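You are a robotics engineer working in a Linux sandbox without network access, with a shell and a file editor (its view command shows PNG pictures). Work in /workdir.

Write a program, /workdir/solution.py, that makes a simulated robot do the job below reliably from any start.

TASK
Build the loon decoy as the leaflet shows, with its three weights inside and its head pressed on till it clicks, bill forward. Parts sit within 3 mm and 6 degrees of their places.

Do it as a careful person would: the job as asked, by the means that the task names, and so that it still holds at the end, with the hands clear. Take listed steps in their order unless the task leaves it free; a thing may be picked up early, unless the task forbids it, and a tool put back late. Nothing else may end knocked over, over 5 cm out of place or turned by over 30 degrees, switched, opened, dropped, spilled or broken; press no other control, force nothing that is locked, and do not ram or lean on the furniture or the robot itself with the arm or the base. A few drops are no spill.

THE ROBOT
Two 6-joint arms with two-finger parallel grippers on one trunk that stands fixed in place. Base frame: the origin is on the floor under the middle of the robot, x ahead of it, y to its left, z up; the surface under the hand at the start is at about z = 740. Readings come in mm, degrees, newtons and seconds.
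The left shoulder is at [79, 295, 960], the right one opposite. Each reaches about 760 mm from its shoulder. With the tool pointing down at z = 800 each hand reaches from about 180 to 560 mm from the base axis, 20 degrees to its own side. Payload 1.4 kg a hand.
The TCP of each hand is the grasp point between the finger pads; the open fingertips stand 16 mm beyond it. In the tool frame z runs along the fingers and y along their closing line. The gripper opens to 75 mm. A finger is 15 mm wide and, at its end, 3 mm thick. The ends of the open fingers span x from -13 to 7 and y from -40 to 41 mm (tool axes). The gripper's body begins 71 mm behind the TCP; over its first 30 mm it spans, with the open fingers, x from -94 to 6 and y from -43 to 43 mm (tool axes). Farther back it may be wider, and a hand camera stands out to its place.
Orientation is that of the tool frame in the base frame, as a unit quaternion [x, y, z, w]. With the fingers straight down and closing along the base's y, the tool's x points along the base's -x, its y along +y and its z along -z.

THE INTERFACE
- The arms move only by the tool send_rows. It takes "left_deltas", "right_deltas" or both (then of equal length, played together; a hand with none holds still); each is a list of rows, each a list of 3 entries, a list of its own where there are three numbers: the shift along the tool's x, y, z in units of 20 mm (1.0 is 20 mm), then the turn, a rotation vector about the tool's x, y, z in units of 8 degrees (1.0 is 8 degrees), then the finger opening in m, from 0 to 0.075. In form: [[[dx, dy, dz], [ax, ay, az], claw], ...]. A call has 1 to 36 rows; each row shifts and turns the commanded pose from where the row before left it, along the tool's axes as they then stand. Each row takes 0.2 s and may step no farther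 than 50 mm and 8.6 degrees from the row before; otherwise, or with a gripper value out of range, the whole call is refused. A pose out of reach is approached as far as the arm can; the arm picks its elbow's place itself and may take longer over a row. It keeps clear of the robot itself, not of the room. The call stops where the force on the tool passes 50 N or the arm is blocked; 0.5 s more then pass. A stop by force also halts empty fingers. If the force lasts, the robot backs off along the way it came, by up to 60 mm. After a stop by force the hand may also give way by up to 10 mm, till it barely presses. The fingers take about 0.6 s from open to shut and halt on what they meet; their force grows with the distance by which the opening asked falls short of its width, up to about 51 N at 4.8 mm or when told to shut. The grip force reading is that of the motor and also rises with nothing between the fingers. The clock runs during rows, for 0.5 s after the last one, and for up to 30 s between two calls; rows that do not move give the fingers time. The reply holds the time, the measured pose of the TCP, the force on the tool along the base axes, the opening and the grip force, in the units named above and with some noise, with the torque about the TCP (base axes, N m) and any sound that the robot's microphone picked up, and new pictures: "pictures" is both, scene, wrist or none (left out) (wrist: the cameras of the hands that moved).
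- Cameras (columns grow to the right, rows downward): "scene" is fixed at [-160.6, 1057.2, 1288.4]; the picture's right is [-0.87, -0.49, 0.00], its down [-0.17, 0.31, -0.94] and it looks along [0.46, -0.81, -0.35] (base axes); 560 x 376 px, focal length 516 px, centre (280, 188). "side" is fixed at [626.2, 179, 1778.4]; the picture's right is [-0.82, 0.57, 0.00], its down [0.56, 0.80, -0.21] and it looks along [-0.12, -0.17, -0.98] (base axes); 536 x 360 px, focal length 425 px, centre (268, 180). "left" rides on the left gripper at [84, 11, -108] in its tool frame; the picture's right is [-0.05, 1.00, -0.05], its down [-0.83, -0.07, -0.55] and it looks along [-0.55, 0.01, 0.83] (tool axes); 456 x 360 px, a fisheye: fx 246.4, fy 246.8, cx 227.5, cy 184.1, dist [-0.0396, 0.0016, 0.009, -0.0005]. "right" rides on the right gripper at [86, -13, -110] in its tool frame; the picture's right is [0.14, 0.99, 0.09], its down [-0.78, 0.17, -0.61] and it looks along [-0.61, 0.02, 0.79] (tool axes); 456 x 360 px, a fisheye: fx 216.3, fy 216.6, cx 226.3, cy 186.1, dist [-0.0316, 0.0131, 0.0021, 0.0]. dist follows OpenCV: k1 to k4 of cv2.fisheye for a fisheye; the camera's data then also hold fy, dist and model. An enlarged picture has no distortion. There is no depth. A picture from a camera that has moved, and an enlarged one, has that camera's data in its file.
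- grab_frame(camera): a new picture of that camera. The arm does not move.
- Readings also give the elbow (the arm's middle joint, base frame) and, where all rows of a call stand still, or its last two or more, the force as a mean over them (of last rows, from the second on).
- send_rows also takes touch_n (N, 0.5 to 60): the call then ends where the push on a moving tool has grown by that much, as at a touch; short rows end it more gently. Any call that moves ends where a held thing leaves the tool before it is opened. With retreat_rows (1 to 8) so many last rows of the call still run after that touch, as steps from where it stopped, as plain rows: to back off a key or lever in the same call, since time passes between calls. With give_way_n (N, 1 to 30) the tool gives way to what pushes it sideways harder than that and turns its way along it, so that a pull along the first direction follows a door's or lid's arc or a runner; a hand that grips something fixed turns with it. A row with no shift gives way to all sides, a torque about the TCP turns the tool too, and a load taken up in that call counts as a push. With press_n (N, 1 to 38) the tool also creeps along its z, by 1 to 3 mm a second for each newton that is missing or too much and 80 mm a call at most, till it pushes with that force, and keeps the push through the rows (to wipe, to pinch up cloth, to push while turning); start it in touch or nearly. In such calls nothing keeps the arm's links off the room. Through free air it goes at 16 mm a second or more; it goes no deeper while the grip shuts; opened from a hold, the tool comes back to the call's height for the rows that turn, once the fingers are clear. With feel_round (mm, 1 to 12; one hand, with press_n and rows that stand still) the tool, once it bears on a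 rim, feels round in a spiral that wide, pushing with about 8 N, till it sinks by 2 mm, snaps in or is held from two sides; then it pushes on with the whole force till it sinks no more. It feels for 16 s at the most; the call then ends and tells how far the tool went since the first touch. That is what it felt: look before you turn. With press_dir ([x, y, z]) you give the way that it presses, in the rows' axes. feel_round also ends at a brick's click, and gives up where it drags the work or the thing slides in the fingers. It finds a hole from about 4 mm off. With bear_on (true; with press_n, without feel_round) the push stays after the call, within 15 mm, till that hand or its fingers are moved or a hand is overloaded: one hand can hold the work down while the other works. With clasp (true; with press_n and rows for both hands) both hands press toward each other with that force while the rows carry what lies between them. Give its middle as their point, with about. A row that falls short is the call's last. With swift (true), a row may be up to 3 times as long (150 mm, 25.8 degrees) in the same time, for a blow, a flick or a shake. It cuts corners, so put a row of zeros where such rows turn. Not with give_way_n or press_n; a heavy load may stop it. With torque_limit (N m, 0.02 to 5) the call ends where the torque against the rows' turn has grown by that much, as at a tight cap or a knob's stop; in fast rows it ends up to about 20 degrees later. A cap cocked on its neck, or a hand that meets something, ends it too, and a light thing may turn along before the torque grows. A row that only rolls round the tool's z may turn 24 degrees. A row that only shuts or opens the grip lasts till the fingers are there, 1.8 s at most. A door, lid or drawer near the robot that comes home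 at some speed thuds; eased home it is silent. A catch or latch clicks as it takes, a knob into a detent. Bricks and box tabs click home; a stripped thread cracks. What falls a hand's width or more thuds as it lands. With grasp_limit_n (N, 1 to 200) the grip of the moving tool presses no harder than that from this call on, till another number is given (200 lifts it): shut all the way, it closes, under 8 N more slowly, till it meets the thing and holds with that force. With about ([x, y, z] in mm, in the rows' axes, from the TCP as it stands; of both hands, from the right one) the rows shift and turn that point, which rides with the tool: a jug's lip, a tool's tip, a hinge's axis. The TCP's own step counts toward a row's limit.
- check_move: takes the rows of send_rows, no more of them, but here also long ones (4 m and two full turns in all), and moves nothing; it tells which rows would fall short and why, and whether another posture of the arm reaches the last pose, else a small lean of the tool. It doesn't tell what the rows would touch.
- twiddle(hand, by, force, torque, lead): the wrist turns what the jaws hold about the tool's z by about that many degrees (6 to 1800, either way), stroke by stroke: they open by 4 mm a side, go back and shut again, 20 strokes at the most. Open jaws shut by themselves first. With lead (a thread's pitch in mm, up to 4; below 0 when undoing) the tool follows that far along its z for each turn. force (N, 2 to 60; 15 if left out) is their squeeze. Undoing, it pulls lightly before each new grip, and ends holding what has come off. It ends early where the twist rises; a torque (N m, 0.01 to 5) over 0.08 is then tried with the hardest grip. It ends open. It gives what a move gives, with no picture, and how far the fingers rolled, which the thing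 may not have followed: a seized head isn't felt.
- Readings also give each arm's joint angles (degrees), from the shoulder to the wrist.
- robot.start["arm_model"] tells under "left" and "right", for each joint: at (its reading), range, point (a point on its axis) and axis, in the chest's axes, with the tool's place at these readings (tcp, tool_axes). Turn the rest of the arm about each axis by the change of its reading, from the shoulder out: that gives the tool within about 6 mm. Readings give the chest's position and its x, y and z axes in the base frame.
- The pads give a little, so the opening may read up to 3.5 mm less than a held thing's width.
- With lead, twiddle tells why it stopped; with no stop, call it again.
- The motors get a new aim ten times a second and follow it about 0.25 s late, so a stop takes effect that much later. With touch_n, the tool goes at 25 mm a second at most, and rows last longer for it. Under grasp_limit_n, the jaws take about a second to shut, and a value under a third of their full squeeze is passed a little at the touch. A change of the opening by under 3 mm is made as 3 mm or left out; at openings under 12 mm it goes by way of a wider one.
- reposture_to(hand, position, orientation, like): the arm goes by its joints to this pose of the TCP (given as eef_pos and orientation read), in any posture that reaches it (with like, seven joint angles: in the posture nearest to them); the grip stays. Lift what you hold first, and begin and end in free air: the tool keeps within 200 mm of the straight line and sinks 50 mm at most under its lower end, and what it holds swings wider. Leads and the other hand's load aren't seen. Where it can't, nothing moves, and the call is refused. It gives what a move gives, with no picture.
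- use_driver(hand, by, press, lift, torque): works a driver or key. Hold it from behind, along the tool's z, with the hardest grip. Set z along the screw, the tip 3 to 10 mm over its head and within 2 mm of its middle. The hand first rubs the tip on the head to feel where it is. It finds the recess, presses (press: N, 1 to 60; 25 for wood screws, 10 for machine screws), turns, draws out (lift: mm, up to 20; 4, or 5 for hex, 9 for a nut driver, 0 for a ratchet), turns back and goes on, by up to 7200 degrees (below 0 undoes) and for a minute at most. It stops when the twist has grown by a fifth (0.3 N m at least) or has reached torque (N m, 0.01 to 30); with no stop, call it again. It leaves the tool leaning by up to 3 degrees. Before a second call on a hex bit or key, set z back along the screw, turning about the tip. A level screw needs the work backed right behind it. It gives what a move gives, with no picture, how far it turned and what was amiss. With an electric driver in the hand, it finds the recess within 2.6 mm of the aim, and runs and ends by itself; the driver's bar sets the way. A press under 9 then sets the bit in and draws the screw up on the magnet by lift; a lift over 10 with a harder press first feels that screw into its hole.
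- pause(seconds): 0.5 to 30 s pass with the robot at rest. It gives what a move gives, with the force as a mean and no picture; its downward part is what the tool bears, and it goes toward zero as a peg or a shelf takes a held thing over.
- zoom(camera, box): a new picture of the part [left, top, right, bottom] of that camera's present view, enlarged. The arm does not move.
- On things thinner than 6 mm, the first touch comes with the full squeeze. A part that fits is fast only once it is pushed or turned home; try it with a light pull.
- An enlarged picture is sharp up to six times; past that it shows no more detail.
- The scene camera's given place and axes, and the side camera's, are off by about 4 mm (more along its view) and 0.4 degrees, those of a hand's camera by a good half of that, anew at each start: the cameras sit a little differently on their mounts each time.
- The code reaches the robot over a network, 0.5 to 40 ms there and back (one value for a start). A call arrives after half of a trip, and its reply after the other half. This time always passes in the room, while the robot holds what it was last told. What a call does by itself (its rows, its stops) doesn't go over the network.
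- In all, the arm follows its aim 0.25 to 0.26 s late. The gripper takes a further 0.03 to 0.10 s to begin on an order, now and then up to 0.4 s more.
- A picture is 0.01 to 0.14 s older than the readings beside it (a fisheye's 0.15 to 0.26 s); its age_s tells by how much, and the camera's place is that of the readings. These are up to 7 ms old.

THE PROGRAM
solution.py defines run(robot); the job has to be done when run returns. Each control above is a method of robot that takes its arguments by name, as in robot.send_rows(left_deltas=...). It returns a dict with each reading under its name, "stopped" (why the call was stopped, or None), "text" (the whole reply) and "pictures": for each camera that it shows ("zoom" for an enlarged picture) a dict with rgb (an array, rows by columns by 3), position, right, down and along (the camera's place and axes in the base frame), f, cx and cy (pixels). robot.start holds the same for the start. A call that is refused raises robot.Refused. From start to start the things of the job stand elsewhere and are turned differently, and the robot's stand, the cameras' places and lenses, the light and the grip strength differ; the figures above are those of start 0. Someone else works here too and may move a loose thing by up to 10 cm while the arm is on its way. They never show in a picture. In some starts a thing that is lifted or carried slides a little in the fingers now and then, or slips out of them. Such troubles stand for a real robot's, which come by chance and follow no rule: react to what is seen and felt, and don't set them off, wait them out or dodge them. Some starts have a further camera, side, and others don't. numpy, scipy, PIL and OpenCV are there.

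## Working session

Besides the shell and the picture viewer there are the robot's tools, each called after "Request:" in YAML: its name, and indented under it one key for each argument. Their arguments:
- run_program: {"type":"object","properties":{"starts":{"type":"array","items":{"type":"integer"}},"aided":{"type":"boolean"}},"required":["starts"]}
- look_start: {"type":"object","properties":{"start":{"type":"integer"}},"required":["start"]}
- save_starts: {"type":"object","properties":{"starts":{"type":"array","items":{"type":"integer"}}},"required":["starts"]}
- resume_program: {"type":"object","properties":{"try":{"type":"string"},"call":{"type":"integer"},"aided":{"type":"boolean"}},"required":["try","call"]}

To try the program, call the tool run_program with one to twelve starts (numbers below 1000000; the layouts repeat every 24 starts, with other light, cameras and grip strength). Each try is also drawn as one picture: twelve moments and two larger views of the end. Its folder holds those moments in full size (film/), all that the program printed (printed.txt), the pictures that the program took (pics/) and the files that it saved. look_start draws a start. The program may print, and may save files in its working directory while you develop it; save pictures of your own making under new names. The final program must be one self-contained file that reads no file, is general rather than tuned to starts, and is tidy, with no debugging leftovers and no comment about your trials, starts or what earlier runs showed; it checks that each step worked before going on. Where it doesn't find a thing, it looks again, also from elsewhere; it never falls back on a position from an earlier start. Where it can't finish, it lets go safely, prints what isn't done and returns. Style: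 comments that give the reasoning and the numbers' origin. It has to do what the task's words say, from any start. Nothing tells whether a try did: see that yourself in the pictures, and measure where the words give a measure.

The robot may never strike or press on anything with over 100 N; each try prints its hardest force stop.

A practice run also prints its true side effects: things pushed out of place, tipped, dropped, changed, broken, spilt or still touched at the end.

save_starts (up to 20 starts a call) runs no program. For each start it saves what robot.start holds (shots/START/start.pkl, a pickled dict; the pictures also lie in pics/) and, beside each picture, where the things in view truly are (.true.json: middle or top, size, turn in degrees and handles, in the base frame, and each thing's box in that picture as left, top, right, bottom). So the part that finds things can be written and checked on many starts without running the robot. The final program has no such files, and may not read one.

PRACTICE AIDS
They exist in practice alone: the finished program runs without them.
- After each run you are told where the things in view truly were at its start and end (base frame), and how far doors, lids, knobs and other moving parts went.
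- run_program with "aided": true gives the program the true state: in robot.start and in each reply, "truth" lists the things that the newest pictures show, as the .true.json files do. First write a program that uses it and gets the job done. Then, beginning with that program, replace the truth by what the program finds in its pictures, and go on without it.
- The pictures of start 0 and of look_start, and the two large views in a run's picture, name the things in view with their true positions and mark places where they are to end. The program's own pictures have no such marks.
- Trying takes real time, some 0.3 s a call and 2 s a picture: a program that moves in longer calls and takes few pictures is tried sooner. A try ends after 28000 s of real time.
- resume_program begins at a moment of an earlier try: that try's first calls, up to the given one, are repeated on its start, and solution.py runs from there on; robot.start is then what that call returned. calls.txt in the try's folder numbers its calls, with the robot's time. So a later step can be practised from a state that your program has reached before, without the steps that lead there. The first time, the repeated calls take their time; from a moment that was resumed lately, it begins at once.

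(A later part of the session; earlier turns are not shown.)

```bash
cd /workdir && ls && cat build.sh && ./build.sh dev && mkdir -p /tmp/sm && cd /tmp/sm && OMP_NUM_THREADS=1 timeout 300 python3 /workdir/tools/smoke.py 2>&1 | tail -8
```

```text
__pycache__
build.sh
clutter.png
exp
pics
runs
shots
solution.py
src
start0
tools
v
#!/bin/bash
# ./build.sh dev ['INJ=...'] -> with instrumentation; ./build.sh -> final
cd /workdir; cat src/[1-9]*.py > solution.py
if [ "$1" = dev ]; then echo "$2" >> solution.py; cat exp/devtail.py >> solution.py; fi
python3 -m py_compile solution.py; wc -l solution.py
2018 solution.py
  os.system("grep -E 'FOUND|SEATED|SETB|STUCK' log.txt | awk '{print $1,$2}' | tr '\n' ' '; echo; grep -A60 CRASH log.txt | grep -v '\^\^' | tail -12 | cut -c1-160")
Traceback (most recent call last):
  File "/workdir/tools/smoke.py", line 6, in <module>
    st,rec=__import__('recs').load(d); c=[0]; N=int(sys.argv[2]) if len(sys.argv)>2 else 130
           ~~~~~~~~~~~~~~~~~~~~~~~^^^
  File "/workdir/tools/recs.py", line 4, in load
    f=open(d+'/rec.seq','rb'); st=pickle.load(f); rec=[]
FileNotFoundError: [Errno 2] No such file or directory: '/workdir/runs/019_start0/rec.seq'
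```

```bash
cd /workdir && wc -l src/*.py && cat src/80_job.py src/90_run.py
```

```text
  102 src/10_geom.py
  206 src/20_shapes.py
  247 src/30_vision.py
   55 src/40_chain.py
  158 src/50_arm.py
   77 src/55_kit.py
  306 src/60_world.py
  304 src/70_plan.py
  434 src/80_job.py
    8 src/90_run.py
 1897 total
# ---------------------------------------------------------------------------
# The job.
# ---------------------------------------------------------------------------
PARK = np.array([-75.0, 0, 100, 70, 90, 0])  # joint angles with the hand high and out to its side
LOOKOUTS = ((400, -50), (610, -80), (600, -380), (340, -380), (610, 230), (450, 400),
            (340, 230))
GUARD = 14  # N; a move that meets this much has touched something. Friction alone reads up to 10.
CLICK = 44  # N; a push fit needs up to 32, friction adds to that, and the robot stops at 50


class Stuck(Exception):
    """The job can't go on."""


def lifted(T, mm):
    return shift(mm * Z) @ T


class Job:
    def __init__(self, robot):
        self.world = World(robot)
        self.decoy, self.table = self.world.decoy, self.world.table
        self.arm = self.world.arms[1]  # the arm at work; the other one is parked
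        self.done = 0

    def held(self):
        return next((thing for thing in self.world.things if thing.carrier is self.arm), None)

    # Moves ------------------------------------------------------------------

    def check(self, arrived):
        """Raises a setback if a move was stopped, or if the load has left the fingers."""
        part = self.held()
        if part and self.arm.width < 8:
            self.world.lose(part)
            raise Setback(f"the {part.kind.name} slipped out of the fingers")
        if not arrived:
            raise Setback(self.arm.reply["stopped"])

    def travel(self, arm, T):
        """Goes up as far as needed, swings over and comes down to T."""
        part = self.held() if arm is self.arm else None
        room, points = Room(self.world, self.world.known(part)), hand_points(max(arm.width, arm.opening))
        if part:
            points = np.vstack([points, apply(part.local, part.shape.points)])
        ways = []
        for height in room.floor + np.arange(60, 270, 20):
            ends = [lifted(end, max(height - end[2, 3], 0)) for end in (arm.pose, T)]
            (first, last), slack = arm.solve(np.array(ends))
            path = np.linspace(first, last, int(np.abs(last - first).max() / 4) + 2)
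            swept = placed(arm.pose_at(np.linspace(first, last, 2 * len(path))), points)
            cost = (10 * (20 - room.clearance(swept).min()) + 5 * room.intrusion(swept).max()
                    + 10 * max(room.floor + 20 - swept[..., 2].min(), 0)
                    + 0.3 * height + 50 * max(1 - slack.min(), 0))
            ways.append((cost, ends, path))
        _, (up, over), path = min(ways, key=lambda way: way[0])
        if up[2, 3] > arm.pose[2, 3] + 2:
            self.check(arm.move(up))
        self.check(arm.follow(path[1:]))
        self.check(arm.move(T))

    def use(self, arm):
        """Makes arm the one at work and gets the other one out of its way."""
        for other in self.world.arms:
            if other is not arm:
                self.park(other)
        self.arm = arm

    def park(self, arm):
        if np.abs(arm.joints - PARK).max() > 5:
            self.travel(arm, arm.pose_at(np.r_[arm.joints[0], PARK[1:]]))
            self.check(arm.follow(np.linspace(arm.joints, PARK, 22)[1:]))

    def reach(self, T, mm=2.5):
        """Goes slowly toward T until it is within mm. False if something is in the way."""
        arm = self.arm
        way, force = unit((T - arm.pose)[:3, 3]), arm.force
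        for share in (1, 0.7, 0.7, 0.6, 0.6):
            before = arm.pose
            arrived = arm.move(between(before, T, share), 5, touch_n=GUARD)
            self.check(True)
            # A stop may be the joints' friction, so it only counts if the tool gets no farther.
            stopped = not arrived and norm((arm.pose - before)[:3, 3]) < 1.5
            left = (T - arm.pose)[:3, 3]
            if norm(left) < mm or stopped or dot(force - arm.force, way) > 0.6 * GUARD:
                break
        return dot(left, way) < 5

    # Looking ------------------------------------------------------------------

    def hover_over(self, spot, distance, yaw, slant=0):
        """Aims a hand's camera down at a spot of the table, with about this yaw and slant."""
        yaws, lean, toward = np.array(list(itertools.product(
            range(-120, 121, 30), range(0, 46, 9), range(0, 360, 30))), float).T
        # The spot is put well off the tool's z, where the fingers and their load don't hide it.
        aside = 35 * (self.held() is not None) * (-1) ** (toward // 30)
        sights = (self.table.pose @ shift([*spot[:2], 0]) @ turn(Z, toward) @ turn(Y, lean)
                  @ shift(distance * Z) @ turn(Z, yaws - toward) @ turn(X, aside) @ turn(Y, 20) @ DOWN)
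        ways = []
        for arm in [self.arm] if self.held() else self.world.arms:
            tools = sights @ shift(-arm.camera[:3, 3])
            able = (arm.solve(tools)[1] > 5) & (tools[:, 2, 3] > self.table.pose[2, 3] + 165)
            cost = (np.abs(lean - slant) + 0.25 * np.abs(yaws - yaw) + 10 * (arm is not self.arm)
                    + 1000 * ~able)
            ways.append((cost.min(), arm, tools[cost.argmin()]))
        cost, arm, tool = min(ways, key=lambda way: way[0])
        if cost < 1000:
            self.use(arm)
            self.travel(arm, tool)
            arm.grip(0)

    def look_over(self, spot, distance, yaw, again):
        self.hover_over(spot, distance, yaw)
        self.world.search(self.arm, again)

    def survey(self):
        for arm in self.world.arms:
            self.world.calibrate(arm, arm.look())
        for spot in LOOKOUTS:
            self.look_over(spot, 410, 0, False)
        self.find(HULL)
        self.world.things = [t for t in self.world.things if t.carrier or t.kind is not DOWEL]
        self.world.map_clutter()

    def find(self, kind):
        """A part of this kind. A lost one is sought where it was, then all over from other sides."""
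        parts = [thing for thing in self.world.things if thing.kind is kind]
        near = [(part.last_place, distance, yaw, True) for distance, yaw in ((400, 90), (330, -90))
                for part in parts if part.last_place is not None]
        all_over = [(spot, distance, yaw, True)
                    for distance, yaw in ((350, -70), (330, 70)) for spot in LOOKOUTS]
        for lookout in near + all_over + [None]:
            found = [part for part in parts if part.carrier]
            if found:
                return self.held() if self.held() in found else found[0]
            if lookout:
                self.look_over(*lookout)
        raise Stuck(f"the {kind.name} is nowhere to be seen")

    def sight(self, view, thing):
        if not self.world.track(self.arm, view, thing):
            self.world.lose(thing)
            raise Setback(f"the {thing.kind.name} isn't where it was")

    def sight_held(self, view):
        """Finds how the part sits in the fingers; it may have slid or swung since the last look."""
        arm, part = self.arm, self.held()
        self.check(True)
        if not self.world.track_held(arm, view, part) and self.world.visible(arm, view, part, 0.3):
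            self.put_back()
            raise Setback(f"the {part.kind.name} isn't properly in the fingers")

    # Handling -------------------------------------------------------------------

    def approach(self, part, tool):
        """Brings the hand down to a pose that was planned at a part, steering by the part."""
        arm, relative = self.arm, inv(part.pose) @ tool
        self.travel(arm, lifted(tool, HOVER))
        view = arm.look()
        if arm.width > 20:
            self.world.calibrate(arm, view)
        self.world.glance(arm, view, but=part)
        for height in (35, 28):
            self.sight(view or arm.look(), part)
            step = step_between(tool, part.pose @ relative, np.zeros(3))
            if norm(step[:3]) > 12 or norm(step[3:]) > np.radians(10):
                raise Setback(f"the {part.kind.name} lies otherwise than planned for")
            view, tool = None, part.pose @ relative
            arm.settle(lifted(tool, height), 3 if height > 30 else 1)
        if not self.reach(tool, 1.5):
            part.tried.append(tool)
            self.world.lose(part)
            raise Setback(f"the fingers met something on their way to the {part.kind.name}")

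    def pick(self, part, arm, grasp, tool):
        self.use(arm)
        width = min(part.kind.width, np.ptp(part.shape.points @ grasp[:3, 1]))
        room = Room(self.world, self.world.known())
        arm.opening = max(np.arange(width + 8, min(width + 27, 75), 3.0), key=lambda opening:
                          room.clearance(apply(tool, hand_points(opening))).min() + 0.02 * opening)
        self.approach(part, tool)
        part.tried.append(arm.pose)
        askew = degrees_between(tool[:3, 1], (part.pose @ part.kind.alike @ grasp)[:, :3, 1]).min() > 4
        arm.grip(0)
        if askew and arm.width > width + 0.5:
            arm.grip(arm.width + 5)
            arm.grip(0)
        if not width - 6 < arm.width < width + 7:
            arm.grip(width + 14)
            self.world.lose(part)
            raise Setback(f"the fingers missed the {part.kind.name}")
        part.put(arm, inv(grasp), 2, 5 if askew else 2)
        self.check(arm.move(lifted(arm.pose, HOVER), 12))
        self.sight_held(arm.look())

    def release(self, spare):
        self.arm.grip(self.arm.width + spare)
        self.arm.grip(self.arm.opening)

    def withdraw(self, part):
        """Takes the open fingers away from a part without catching on it."""
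        arm = self.arm
        step = way_out(part.kind, part.pose, arm.pose)
        if step.any():
            self.check(arm.move(shift(step) @ arm.pose, 9))
        self.check(arm.move(lifted(arm.pose, 55), 9))

    def set_down(self, tool):
        """Lowers the held part on to the table at about this pose of the tool, and lets it go."""
        arm, part = self.arm, self.held()
        lowest = apply(inv(self.table.pose) @ tool @ part.local, part.shape.points)[:, 2].min()
        self.check(arm.move(lifted(tool, 20 - lowest)))
        tipping = abs(tool[2, 1]) > 0.6
        self.reach(lifted(tool, -lowest + (2 if tipping else -0.5)))
        self.release(6 if tipping else 24 if part.kind is HEAD else 14)
        self.world.lay(part, part.pose, 5, 6)
        self.withdraw(part)
        if tipping:
            self.world.lose(part)  # it may have tipped either way

    def put_back(self):
        arm, part = self.arm, self.held()
        self.travel(arm, lifted(part.tried[-1], HOVER))
        self.reach(part.tried[-1])
        self.release(14)
        self.world.lose(part)
        arm.move(lifted(arm.pose, HOVER), 10)

    def shove(self, part, arm, first, last, after):
        """Pushes a part along the table with the shut fingers."""
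        self.use(arm)
        arm.opening = 0.0
        self.approach(part, first)
        self.reach(last @ inv(first) @ arm.pose)
        self.check(arm.move(shift(6 * unit((first - last)[:3, 3])) @ arm.pose))
        self.world.lay(part, after, 0, 0)
        self.world.lose(part)  # where it ended is only a guess
        self.check(arm.move(lifted(arm.pose, HOVER), 12))

    def tow(self, arm, first, last):
        """Draws the decoy along the table by its neck peg."""
        self.use(arm)
        arm.opening = 34.0
        self.approach(self.decoy, first)
        arm.grip(0)
        before = arm.pose
        arm.move(last @ inv(first) @ before, 5, touch_n=2 * GUARD)
        self.world.lay(self.decoy, arm.pose @ inv(before) @ self.decoy.pose, 10, 8)
        self.release(22)
        self.check(arm.move(lifted(arm.pose, HOVER), 10))
        self.sight(arm.look(), self.decoy)

    def insert(self, part, seat, tool):
        """Steers the held part over its seat, with both in one picture, and lowers it in."""
        arm, kind, decoy = self.arm, part.kind, self.decoy
        planned = inv(decoy.pose) @ tool @ part.local
        seat = min(seat @ kind.alike, key=lambda T: np.abs(T - planned)[:3, :3].sum())
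        early = (planned - seat)[2, 3]

        def aim(height, beyond=0):
            step = height * Z + beyond * unit(tool[:3, 0] * [1, 1, 0])
            return shift(step) @ decoy.pose @ seat @ inv(part.local)

        def height():
            return (inv(decoy.pose) @ part.pose - seat)[2, 3]

        self.travel(arm, aim(kind.entry + 35))
        arm.clicked = False
        for beyond in (0, 0, 3, -3):  # the camera errs most along its line of sight
            for gap in (12, 5, 4, 4):
                view = arm.look()
                self.sight_held(view)
                self.sight(view, decoy)
                if norm((aim(early) - tool)[:3, 3]) > 25 or arm.solve(aim(0))[1] < 0:
                    raise Setback("the way to the seat has changed")
                miss = norm((aim(height(), beyond) - arm.pose)[:3, 3])
                arm.settle(aim(kind.entry + gap, beyond))
                if gap < 12 and miss < 1.2:
                    break
            self.reach(aim(early - 1.5, beyond))
            decoy.doubt(1.5 * FLAT[0], FLAT[1])
            if height() < kind.entry - 5:
                view = arm.look()
                self.world.track(arm, view, decoy)
                self.world.track_held(arm, view, part)
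                off = inv(decoy.pose @ seat) @ part.pose
                if height() < kind.entry - 4 and degrees_between(off[:3, 2], Z) < 12:
                    return seat
            lowest = arm.pose
            self.check(arm.move(lifted(lowest, kind.entry + 12 - height()), 6))
            if not self.world.track(arm, arm.look(), decoy):
                self.reach(lowest)  # the decoy has come up too, so the part is on its peg after all
                return seat
        self.put_back()
        raise Setback(f"the {kind.name} doesn't go on to its seat")

    def press(self, newtons):
        """Presses down on the decoy till it clicks. The soft arm adds about 1 N for each mm asked."""
        arm, decoy, start, asked = self.arm, self.decoy, self.arm.pose, 0
        goal, relative = start, inv(decoy.pose) @ start
        while not arm.clicked and arm.force[2] < newtons and asked < 2 * newtons:
            if norm((arm.pose - goal)[:2, 3]) > 2:  # the hand gave way and may have turned the decoy
                decoy.doubt(2 * FLAT[0], 1.5 * FLAT[1])
                self.world.track(arm, arm.look(), decoy)
                goal = pose((decoy.pose @ relative)[:3, :3], arm.pose[:3, 3])
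            above = between(arm.pose, lifted(goal, (arm.pose - goal)[2, 3]), 0.6)
            if not arm.move(lifted(above, -4)):
                return  # after a stop, the robot eases off by itself
            asked += 4
        arm.move(lifted(arm.pose, max(asked - (start - arm.pose)[2, 3], 0)), 5)

    def tamp(self, part):
        """Presses on the top of a part on the decoy with the shut fingers."""
        arm, middle = self.arm, part.pose[:3, 3]
        top = shift([*middle[:2], apply(part.pose, part.shape.points)[:, 2].max()])
        tools = top @ np.array([tool for tool, _ in pinches([0], [14], range(0, 360, 30))])
        cost = Room(self.world, self.world.known()).rate(arm, tools, 0)
        if np.isfinite(cost.min()):
            tool, arm.opening = tools[cost.argmin()], 0.0
            self.approach(self.decoy, tool)
            self.reach(lifted(tool, -12))
            self.press(CLICK if part.kind is HEAD else GUARD)
            self.check(arm.move(lifted(tool, HOVER)))

    def misfit(self, part, seat):
        """How far off its seat a new picture shows a part; 1 is the task's 3 mm or 6 degrees."""
        arm, view = self.arm, self.arm.look()
        part.put(self.decoy, seat, (1, 1, 3), 3)
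        if not (self.world.track(arm, view, self.decoy) and self.world.track(arm, view, part, 10)):
            return np.inf
        step = step_between(seat, part.local, part.shape.centre)
        return max(norm(step[:3]) / 3, np.degrees(norm(step[3:])) / 6)

    def confirm(self, part, seat):
        """Lets go of the part, sees that it sits in its place, and counts it to the decoy."""
        arm, decoy, kind = self.arm, self.decoy, part.kind
        self.release(20 if kind is HEAD else 8)
        part.put(decoy, seat, 0, 0)
        self.withdraw(part)
        for _ in range(2):
            if kind is HEAD and not arm.clicked:
                self.tamp(part)
        least = self.misfit(part, seat)
        for yaw in (0, 80, -80, 40):
            if least > 1:
                if yaw < 0:
                    self.tamp(part)
                self.hover_over(part.pose[:3, 3], 300, yaw, 27)
                least = min(least, self.misfit(part, seat))
        if least > 3:
            self.world.lose(part)
            raise Setback(f"the {kind.name} doesn't sit in its place")
        if kind is HEAD and not arm.clicked:
            raise Stuck("the head doesn't click")
        if least > 1:
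            print(f"The {kind.name} may sit a little off its place.")
        decoy.shape += part.shape.moved(seat)
        self.world.things.remove(part)

    # The steps ------------------------------------------------------------------

    def free(self, part, seat, shove):
        """Shoves a part that no hand can take or, if that looks poor, tows the decoy away from it."""
        tow = (not shove or shove[0] > 0.7 * HOPELESS) and plan_tow(self.world, part, seat, 90)
        if tow:
            self.tow(*tow)
        elif shove:
            self.shove(part, *shove[1:])
        else:
            raise Stuck(f"no hand can get at the {part.kind.name}")

    def advance(self, kind, seat):
        """Brings a part one stage nearer to its seat. True once it is there."""
        while self.world.missed:
            thing = self.world.missed.pop()
            if not thing.carrier:
                self.look_over(thing.last_place, 340, 0, True)
        self.find(HULL)
        part = self.find(kind)
        self.find(HULL)
        plan = Plan(self.world, part, seat)
        if part is not self.held():
            tow = plan.onward.min() > 60 and plan_tow(self.world, part, seat, 0)
            if tow:
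                self.tow(*tow)
                return False
            pick = plan.pick()
            if not pick:
                self.free(part, seat, plan.shove())
                return False
            self.pick(part, *pick)
        if not self.decoy.carrier:
            return False
        to_seat, tool = plan.place(self.arm)
        if tool is None:
            self.put_back()
        elif to_seat:
            seat = self.insert(part, seat, tool)
            if kind is HEAD:
                self.press(CLICK)
            self.confirm(part, seat)
            return True
        else:
            self.travel(self.arm, lifted(tool, HOVER))
            self.sight_held(self.arm.look())
            self.set_down(tool)
        return False

    def back_off(self):
        """Gets the hand up and away from whatever it was doing."""
        arm = self.arm
        arm.move(lifted(arm.pose, max(self.table.pose[2, 3] + 130 - arm.pose[2, 3], 10)), 10)

    def build(self):
        self.survey()
        for kind, seat in STEPS:
            for _ in range(16):
                try:
                    if self.advance(kind, shift(seat)):
                        break
                except Setback as setback:
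                    print(f"Trying again: {setback}")
                    self.back_off()
            else:
                raise Stuck(f"the {kind.name} could not be fitted")
            self.done += 1

    def finish(self):
        if self.held():
            self.put_back()
        self.back_off()
        self.park(self.arm)


def run(robot):
    job = Job(robot)
    try:
        job.build()
    except (Stuck, Setback, robot.Refused) as reason:
        left = ", ".join(kind.name for kind, _ in STEPS[job.done:])
        print(f"Not finished: {reason}. Still to fit: {left}.")
    job.finish()
```

```bash
cd /workdir && cat tools/smoke.py tools/recs.py tools/sum.py; ls runs | tail -20; ls runs/030_start200 | head -30; df -h /workdir | tail -1; cat exp/devtail.py
```

```text
# runs solution.py on loosely replayed replies to catch trivial crashes
import sys,os,pickle,glob
d=sorted(glob.glob('/workdir/runs/*'+(sys.argv[1] if len(sys.argv)>1 else '019_start0')))[-1]
os.makedirs('/tmp/smoke',exist_ok=True); os.chdir('/tmp/smoke')
G={}; exec(open('/workdir/solution.py').read(),G)
st,rec=__import__('recs').load(d); c=[0]; N=int(sys.argv[2]) if len(sys.argv)>2 else 130
class Stop(BaseException): pass
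class R:
    start=st; Refused=StopIteration
    def __getattr__(s,n):
        def f(**k):
            i=c[0]
            if n=='zoom':
                j=i
                while rec[j][0]=='zoom': j+=1
                zs=[r for m,r,t in rec[i:j]] or [next(r for m,r,t in rec if m=='zoom')]
                v=G['View'](rec[i-1][1]['pictures'][k['camera']]) if k['camera'] in rec[i-1][1]['pictures'] else None
                np=G['np']; b=np.reshape(k['box'],(2,2)).mean(0)
                return dict(min(zs,key=lambda r:v and G['norm'](v.project(np.array(r['pictures']['zoom']['along'])@v.pose[:3,:3])-b) or 0))
            while rec[i][0]!=n or ('pictures' in k and not rec[i][1]['pictures']): i+=1
            c[0]=i+1
            if i>N: raise Stop
            return dict(rec[i][1])
        return f
try: G['run'](R())
except Stop: pass
os.system("grep -E 'FOUND|SEATED|SETB|STUCK' log.txt | awk '{print $1,$2}' | tr '\n' ' '; echo; grep -A60 CRASH log.txt | grep -v '\^\^' | tail -12 | cut -c1-160")
import pickle,os
def load(d):
    if os.path.exists(d+'/rec.pkl'): return pickle.load(open(d+'/rec.pkl','rb'))
    f=open(d+'/rec.seq','rb'); st=pickle.load(f); rec=[]
    while True:
        try: rec.append(pickle.load(f))
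        except Exception: return st,rec
# one line per run: per part P pick, D set down, S shove, T tow, B put back, I insert (+ or - for each descent), L look over, ! setback
import sys,glob,re
for d in sorted(sum((glob.glob('/workdir/runs/'+a+'*') for a in sys.argv[1:]),[])):
    o=d.split('/')[-1].replace('_start','/'); ins=False; cur=None; why=[]
    for l in open(d+'/log.txt'):
        w=l.split()
        if not w: continue
        if w[0]=='ADVANCE':
            ins=False
            if not cur: cur=w[1]; o+=' '+cur[:2]+':'
        elif w[0]=='SEATED': cur=None
        elif w[0] in('pick','set_down','shove','tow','put_back','insert') or (w[0]=='look_over' and cur): o+=dict(pi='P',se='D',sh='S',to='T',pu='B',lo='L').get(w[0][:2],'I'); ins=w[0]=='insert'
        elif w[0]=='reach' and ins: o+='+' if w[1]=='True' else '-'
        elif w[0] in('SETBACK','STUCK','CRASH','INJECT'): o+='!' if w[0]!='INJECT' else '#'; why.append(re.sub(r' cpu\d+|SETBACK |the |out of |fingers','',l.strip())[:60])
        elif w[0]=='JUDGE': o+=' | '+' '.join(w[1:]).replace('[] n9 worst ','').replace(' snap True done 9','')
        elif w[0]=='TRUTH': o+=' | hy'+(re.findall(r'head \[.*?\] (\S+)',l)+[''])[0].strip(';')
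    print(o); why and print('     ','; '.join(why))
028_start2
028_start6
028_start8
028_start9
029_start10
029_start11
029_start8
029_start9
030_start200
030_start201
030_start202
030_start203
030_start204
030_start205
030_start206
030_start207
030_start208
030_start209
030_start210
030_start211
calls.txt
clutter.png
end_scene.jpg
end_side.jpg
film
film.png
k001.jpg
k002.jpg
k003.jpg
k004.jpg
k005.jpg
k006.jpg
k007.jpg
k008.jpg
k009.jpg
k010.jpg
k011.jpg
k012.jpg
k013.jpg
k014.jpg
k015.jpg
k016.jpg
k017.jpg
k018.jpg
k019.jpg
k020.jpg
k021.jpg
k022.jpg
k023.jpg
k024.jpg
/dev/vda        252G  9.8G   72G  13% /


# ---- dev instrumentation (not part of the final program)
import pickle,time,traceback,os
np.set_printoptions(precision=1,suppress=True,linewidth=200)
_LOG=open('log.txt','w'); _N=[0]; _S=dict(view=None,fits=[],calls=0,job=None,truth={})
_print=print
def log(*a): _print(*a,file=_LOG,flush=True)
def _flush():
    v=_S['view']
    if v is None: return
    im=(255*(np.clip(np.float32(v.picture['rgb'])[:,:,::-1],0,255)/255.)**.75).astype(np.uint8); im=cv2.resize(im,None,fx=2,fy=2,interpolation=cv2.INTER_CUBIC)
    for f in dict(_S['fits']).values():
        for p,o in zip(f.trace.uv[f.trace.visible],f.found): cv2.circle(im,tuple((((p+.5)*2-.5)*8).astype(int)),8,(0,255,0) if o>.5 else (0,0,255),-1,cv2.LINE_AA,3)
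    cv2.imwrite(f'k{_N[0]:03d}.jpg',im); _S.update(view=None,fits=[])
def _wrap(cls,name,before=None,after=None):
    f=getattr(cls,name)
    def g(self,*a,**k):
        if before: before(self,*a,**k)
        r=f(self,*a,**k)
        if after: after(self,r,*a,**k)
        return r
    setattr(cls,name,g)
def _new(self,v,*a): _flush(); _N[0]+=1; _S['view']=v; v.n=_N[0]
_wrap(Arm,'look',after=_new); _wrap(Arm,'zoom',after=_new)
def _sg(self,r,world,arm,view,thing,mm=0,*a,**k):
    n='tips' if thing is world.fingertips else thing.kind.name
    if view is _S['view']: _S['fits'].append((id(thing),self))
    log(f'      k{view.n} {n} mm{mm}{"L" if len(a)>1 else ""} sup {self.support:.2f} sh {self.shown:.2f} sur {self.surprise:.1f}',self.step[:3],np.degrees(self.step[3:]))
_wrap(Sighting,'__init__',after=_sg)
def _p(T): return f'{T[:3,3].round()} yaw {np.degrees(np.arctan2(T[1,0],T[0,0])):.0f} tilt {degrees_between(T[:3,2],Z):.0f}'
def _at(): return f'[c{_S["calls"]} cpu{time.process_time():.0f}]'
_wrap(World,'identify',after=lambda s,r,arm,v,t,*a:r and log('    FOUND',t.kind.name,_p(t.pose)))
_wrap(World,'lose',before=lambda s,t:log('    LOSE',t.kind.name))
def _cl(s,r):
    im=np.repeat(np.uint8(255-120*(s.clutter>0))[...,None],3,2)
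    for t in s.known():
        for p in ((apply(t.pose,t.shape.points)-GRID[0,0])/CELL).round().astype(int): cv2.circle(im,(int(p[1]),int(p[0])),0,(255,0,0))
    for t in _S['truth'].values():
        if 'reel' in t['name']: p=((np.array(t['centre'])-GRID[0,0])/CELL).round().astype(int); cv2.circle(im,(int(p[1]),int(p[0])),1,(0,0,255))
    cv2.imwrite('clutter.png',im[::-1,::-1])
_wrap(World,'map_clutter',after=_cl)
_wrap(Job,'__init__',after=lambda s,r,*a:(_S.update(job=s),globals().update(_rng=np.random.default_rng(int(abs(s.arm.mount[0,3])*1000)+INJ.get('seed',0)))))
_wrap(Job,'advance',before=lambda s,k,seat:log('ADVANCE',k.name,_at()))
_wrap(Job,'look_over',before=lambda s,*a:log('  look_over',*a,_at()))
_wrap(Job,'pick',before=lambda s,p,arm,g,tool:log('  pick',arm.side,_p(p.pose),'| tool',_p(tool@DOWN),f'roll {np.degrees(tool[2,1]):.0f} pad',(g@PAD)[:3,3],f'slack {arm.solve(tool)[1]:.0f}',_at()),after=lambda s,r,*a:log('    width',s.arm.width))
_wrap(Job,'set_down',before=lambda s,tool:log('  set_down',_p(tool@s.held().local),'| tool',_p(tool@DOWN),_at()))
_wrap(Job,'put_back',before=lambda s:log('  put_back',_at()))
_wrap(Job,'shove',before=lambda s,p,arm,a,b,T:log('  shove',arm.side,_p(p.pose),'->',_p(T),'| tool',_p(a@DOWN),(b-a)[:3,3],_at()))
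_wrap(Job,'insert',before=lambda s,p,seat,tool:log('  insert tool',_p(tool@DOWN),f'slack {s.arm.solve(tool)[1]:.0f}',_at()))
def _rc(s,r,T,*a):
    p=s.held(); log('    reach',r,(s.arm.pose-T)[:3,3],*(['in hull',(inv(s.decoy.pose)@p.pose)[:3,3]] if p and s.decoy.carrier else []),'F',s.arm.reply[s.arm.side+'_wrist_force'])
_wrap(Job,'reach',after=_rc)
_wrap(Job,'tamp',before=lambda s,p:log('  tamp',p.kind.name,_at()))
_wrap(Job,'misfit',after=lambda s,r,*a:log(f'    misfit {r:.2f}'))
_wrap(Job,'press',before=lambda s,*a:_S.update(pc=_S['calls']),after=lambda s,r,*a:log('  PRESS',[round(r[s.arm.side+'_wrist_force'][2]) if 'heard' not in r['text'] else '*%d'%r[s.arm.side+'_wrist_force'][2] for n,r,t in s.arm.robot.rec[_S['pc']-1:] if n!='zoom']))
_wrap(Job,'tow',before=lambda s,arm,a,b:log('  tow',arm.side,_p(s.decoy.pose),'->',_p(b@inv(a)@s.decoy.pose),'| tool',_p(a@DOWN),_at()))
_wrap(Job,'confirm',after=lambda s,r,p,seat:log('  SEATED',p.kind.name,(p.local-seat)[:3,3],_at()))
_wrap(Setback,'__init__',before=lambda s,*a:log('  SETBACK',*a,_at()))
_wrap(Stuck,'__init__',before=lambda s,*a:log('STUCK',*a,_at()))
class _Done(BaseException): pass
INJ=globals().get('INJ') or {}
_rng=np.random.default_rng(0)
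def _inject(s,r,part,arm,*a):
    n=part.kind.name; left=INJ.get('drop',{})
    if left.get(n,0)>0:
        left[n]-=1; P=arm.pose; axis=unit(part.pose[:3,0]*[1,1,0]) if part.kind.period>20 else P[:3,1]; c=apply(part.pose,part.shape.centre)
        off=np.zeros(3)
        if INJ.get('onto'):
            o=min((t for t in s.world.known(part) if t.shape.radius>60),key=lambda t:norm(t.pose[:3,3]-c))
        for k in range(300):
            if INJ.get('onto'): off=(apply(o.pose,_rng.uniform(-1,1,3)*(o.shape.points.max(0)+[0,10,0]))-c)*[1,1,0]+(30*Z if o is s.decoy else 0*Z)
            ang=_rng.choice([-1,1])*_rng.uniform(*INJ.get('roll',(50,65)))*(1-k/300); T=shift(c+off+Z*_rng.uniform(0,25))@turn(Z,_rng.uniform(-25,25))@turn(axis,ang)@shift(-c)@P
            if arm.solve(between(P,T,np.linspace(0,1,9)))[1].min()>2 and placed(between(P,T,np.linspace(0,1,9)),hand_points(75))[...,2].min()>s.table.pose[2,3]+15 and Room(s.world,s.world.known(part)).clearance(placed(between(P,T,np.linspace(0,1,9)),hand_points(75))).min()>4 and T[2,2]<-.25: break
        else: T=P
        log(f'  INJECT drop {n} roll {ang:.0f}',_at()); arm.move(lifted(P,(T-P)[2,3])); arm.move(T); arm.grip(75); arm.move(shift((T-P)[:3,3]+30*Z)@P); arm.grip(0); s.check(True)
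_wrap(Job,'pick',after=_inject)
def _stop(s,k,seat):
    if s.done>=INJ.get('upto',99): raise _Done
_wrap(Job,'advance',before=_stop)
if 'steps' in INJ: _wrap(Job,'survey',after=lambda s,r:STEPS.__setitem__(slice(None),[STEPS[i] for i in INJ['steps']]))
if 'weak' in INJ:
    _press=Job.press; Job.press=lambda s,n:None if s.held() else _press(s,n)
class _Robot:
    def __init__(s,r): s.r=r; s.start={k:v for k,v in r.start.items() if k!='truth'}; s.Refused=r.Refused; s.rec=[]; s.f=open('rec.seq','wb'); pickle.dump(s.start,s.f)
    def __getattr__(s,n):
        def f(**k):
            r=getattr(s.r,n)(**k); _S['calls']+=1
            tr=r.pop('truth',None); pickle.dump((n,r,tr),s.f); s.rec.append((n,dict(r,pictures=0),0))
            for t in tr or []: _S['truth'][t['name'],tuple(t['centre'])]=t
            ex=[l for l in r['text'].split('\n') if not l.startswith(('left','right','chest','time_s','stops so')) and 'pic' not in l]
            if n=='send_rows' and ex: log('    !',' | '.join(ex)[:150].replace('the force on the tool changed by as much as was asked','touch').split('; the commanded')[0])
            return r
        return f
_run=run
def print(*a): log('PRINT',*a) if 'again' not in a[0] else 0
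def run(robot):
    R=_Robot(robot)
    for t in robot.start.get('truth',[]): _S['truth'][t['name'],tuple(t['centre'])]=t
    try: _run(R)
    except _Done: pass
    except Exception: log('CRASH',traceback.format_exc()); _print('CRASH')
    _flush(); tr={}; j=_S['job']; R.f.close()
    for c in ('scene','side'):
        if c not in robot.start['pictures'] or not j.decoy.carrier: continue
        v=View(robot.start['pictures'][c]); p=apply(inv(v.pose),j.decoy.pose[:3,3]+[0,0,55]); u=v.project(p); h=v.scale(p)*np.array([200,150])
        r=robot.zoom(camera=c,box=np.clip([u-h,u+h],0,v.size).ravel().tolist()); cv2.imwrite(f'end_{c}.jpg',r['pictures']['zoom']['rgb'][:,:,::-1])
        for t in r.get('truth',[]): tr[t['name'],tuple(t['centre'])]=t
    h=[t for t in tr.values() if 'hull' in t['name']]
    if h:
        H=inv(shift([*h[0]['centre'][:2],h[0]['foot_top_z'][0]])@turn(Z,h[0]['yaw']))
        log('TRUTH','; '.join(f"{t['name'].split()[-1][:4]} {apply(H,np.r_[t['centre'][:2],t['foot_top_z'][0]]).round().astype(int)} {(t['yaw']-h[0]['yaw']+180)%360-180:.0f}/{t.get('tilt')}" for t in tr.values() if t['name'].split()[-1] in('wing','weight','tail','back','collar','head')))
        goal={'wing':[(15.6,38.7,40),(15.6,-38.7,40)],'weight':[(-36,0,28),(2,0,28),(40,0,28)],'back':[(2,0,40)],'tail':[(112.3,0,40)],'collar':[(-95,0,40)],'head':[(-127,0,56)]}; bad=[]; worst=0; n=0
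        for t in tr.values():
            k=t['name'].split()[-1]
            if k in goal:
                e=norm(apply(H,np.r_[t['centre'][:2],t['foot_top_z'][0]])-np.array(goal[k])).min(); P={'weight':1e-3,'collar':1e-3,'back':180}.get(k,360); a=abs((t['yaw']-h[0]['yaw']+P/2)%P-P/2); tl=t.get('tilt') or 0; n+=1; worst=max(worst,e)
                if e>2.8 or a>5 or (min(tl,180-tl) if P<1 else tl)>5: bad.append(k)
        snap=any('snap' in r['text'] for _,r,_ in R.rec); v=f"JUDGE {'OK' if not bad and snap else 'FAIL'} {bad} n{n} worst {worst:.1f} snap {snap} done {j.done}"; log(v); _print(v)
    log('END done',j.done,_at(),'pics',_N[0])
```

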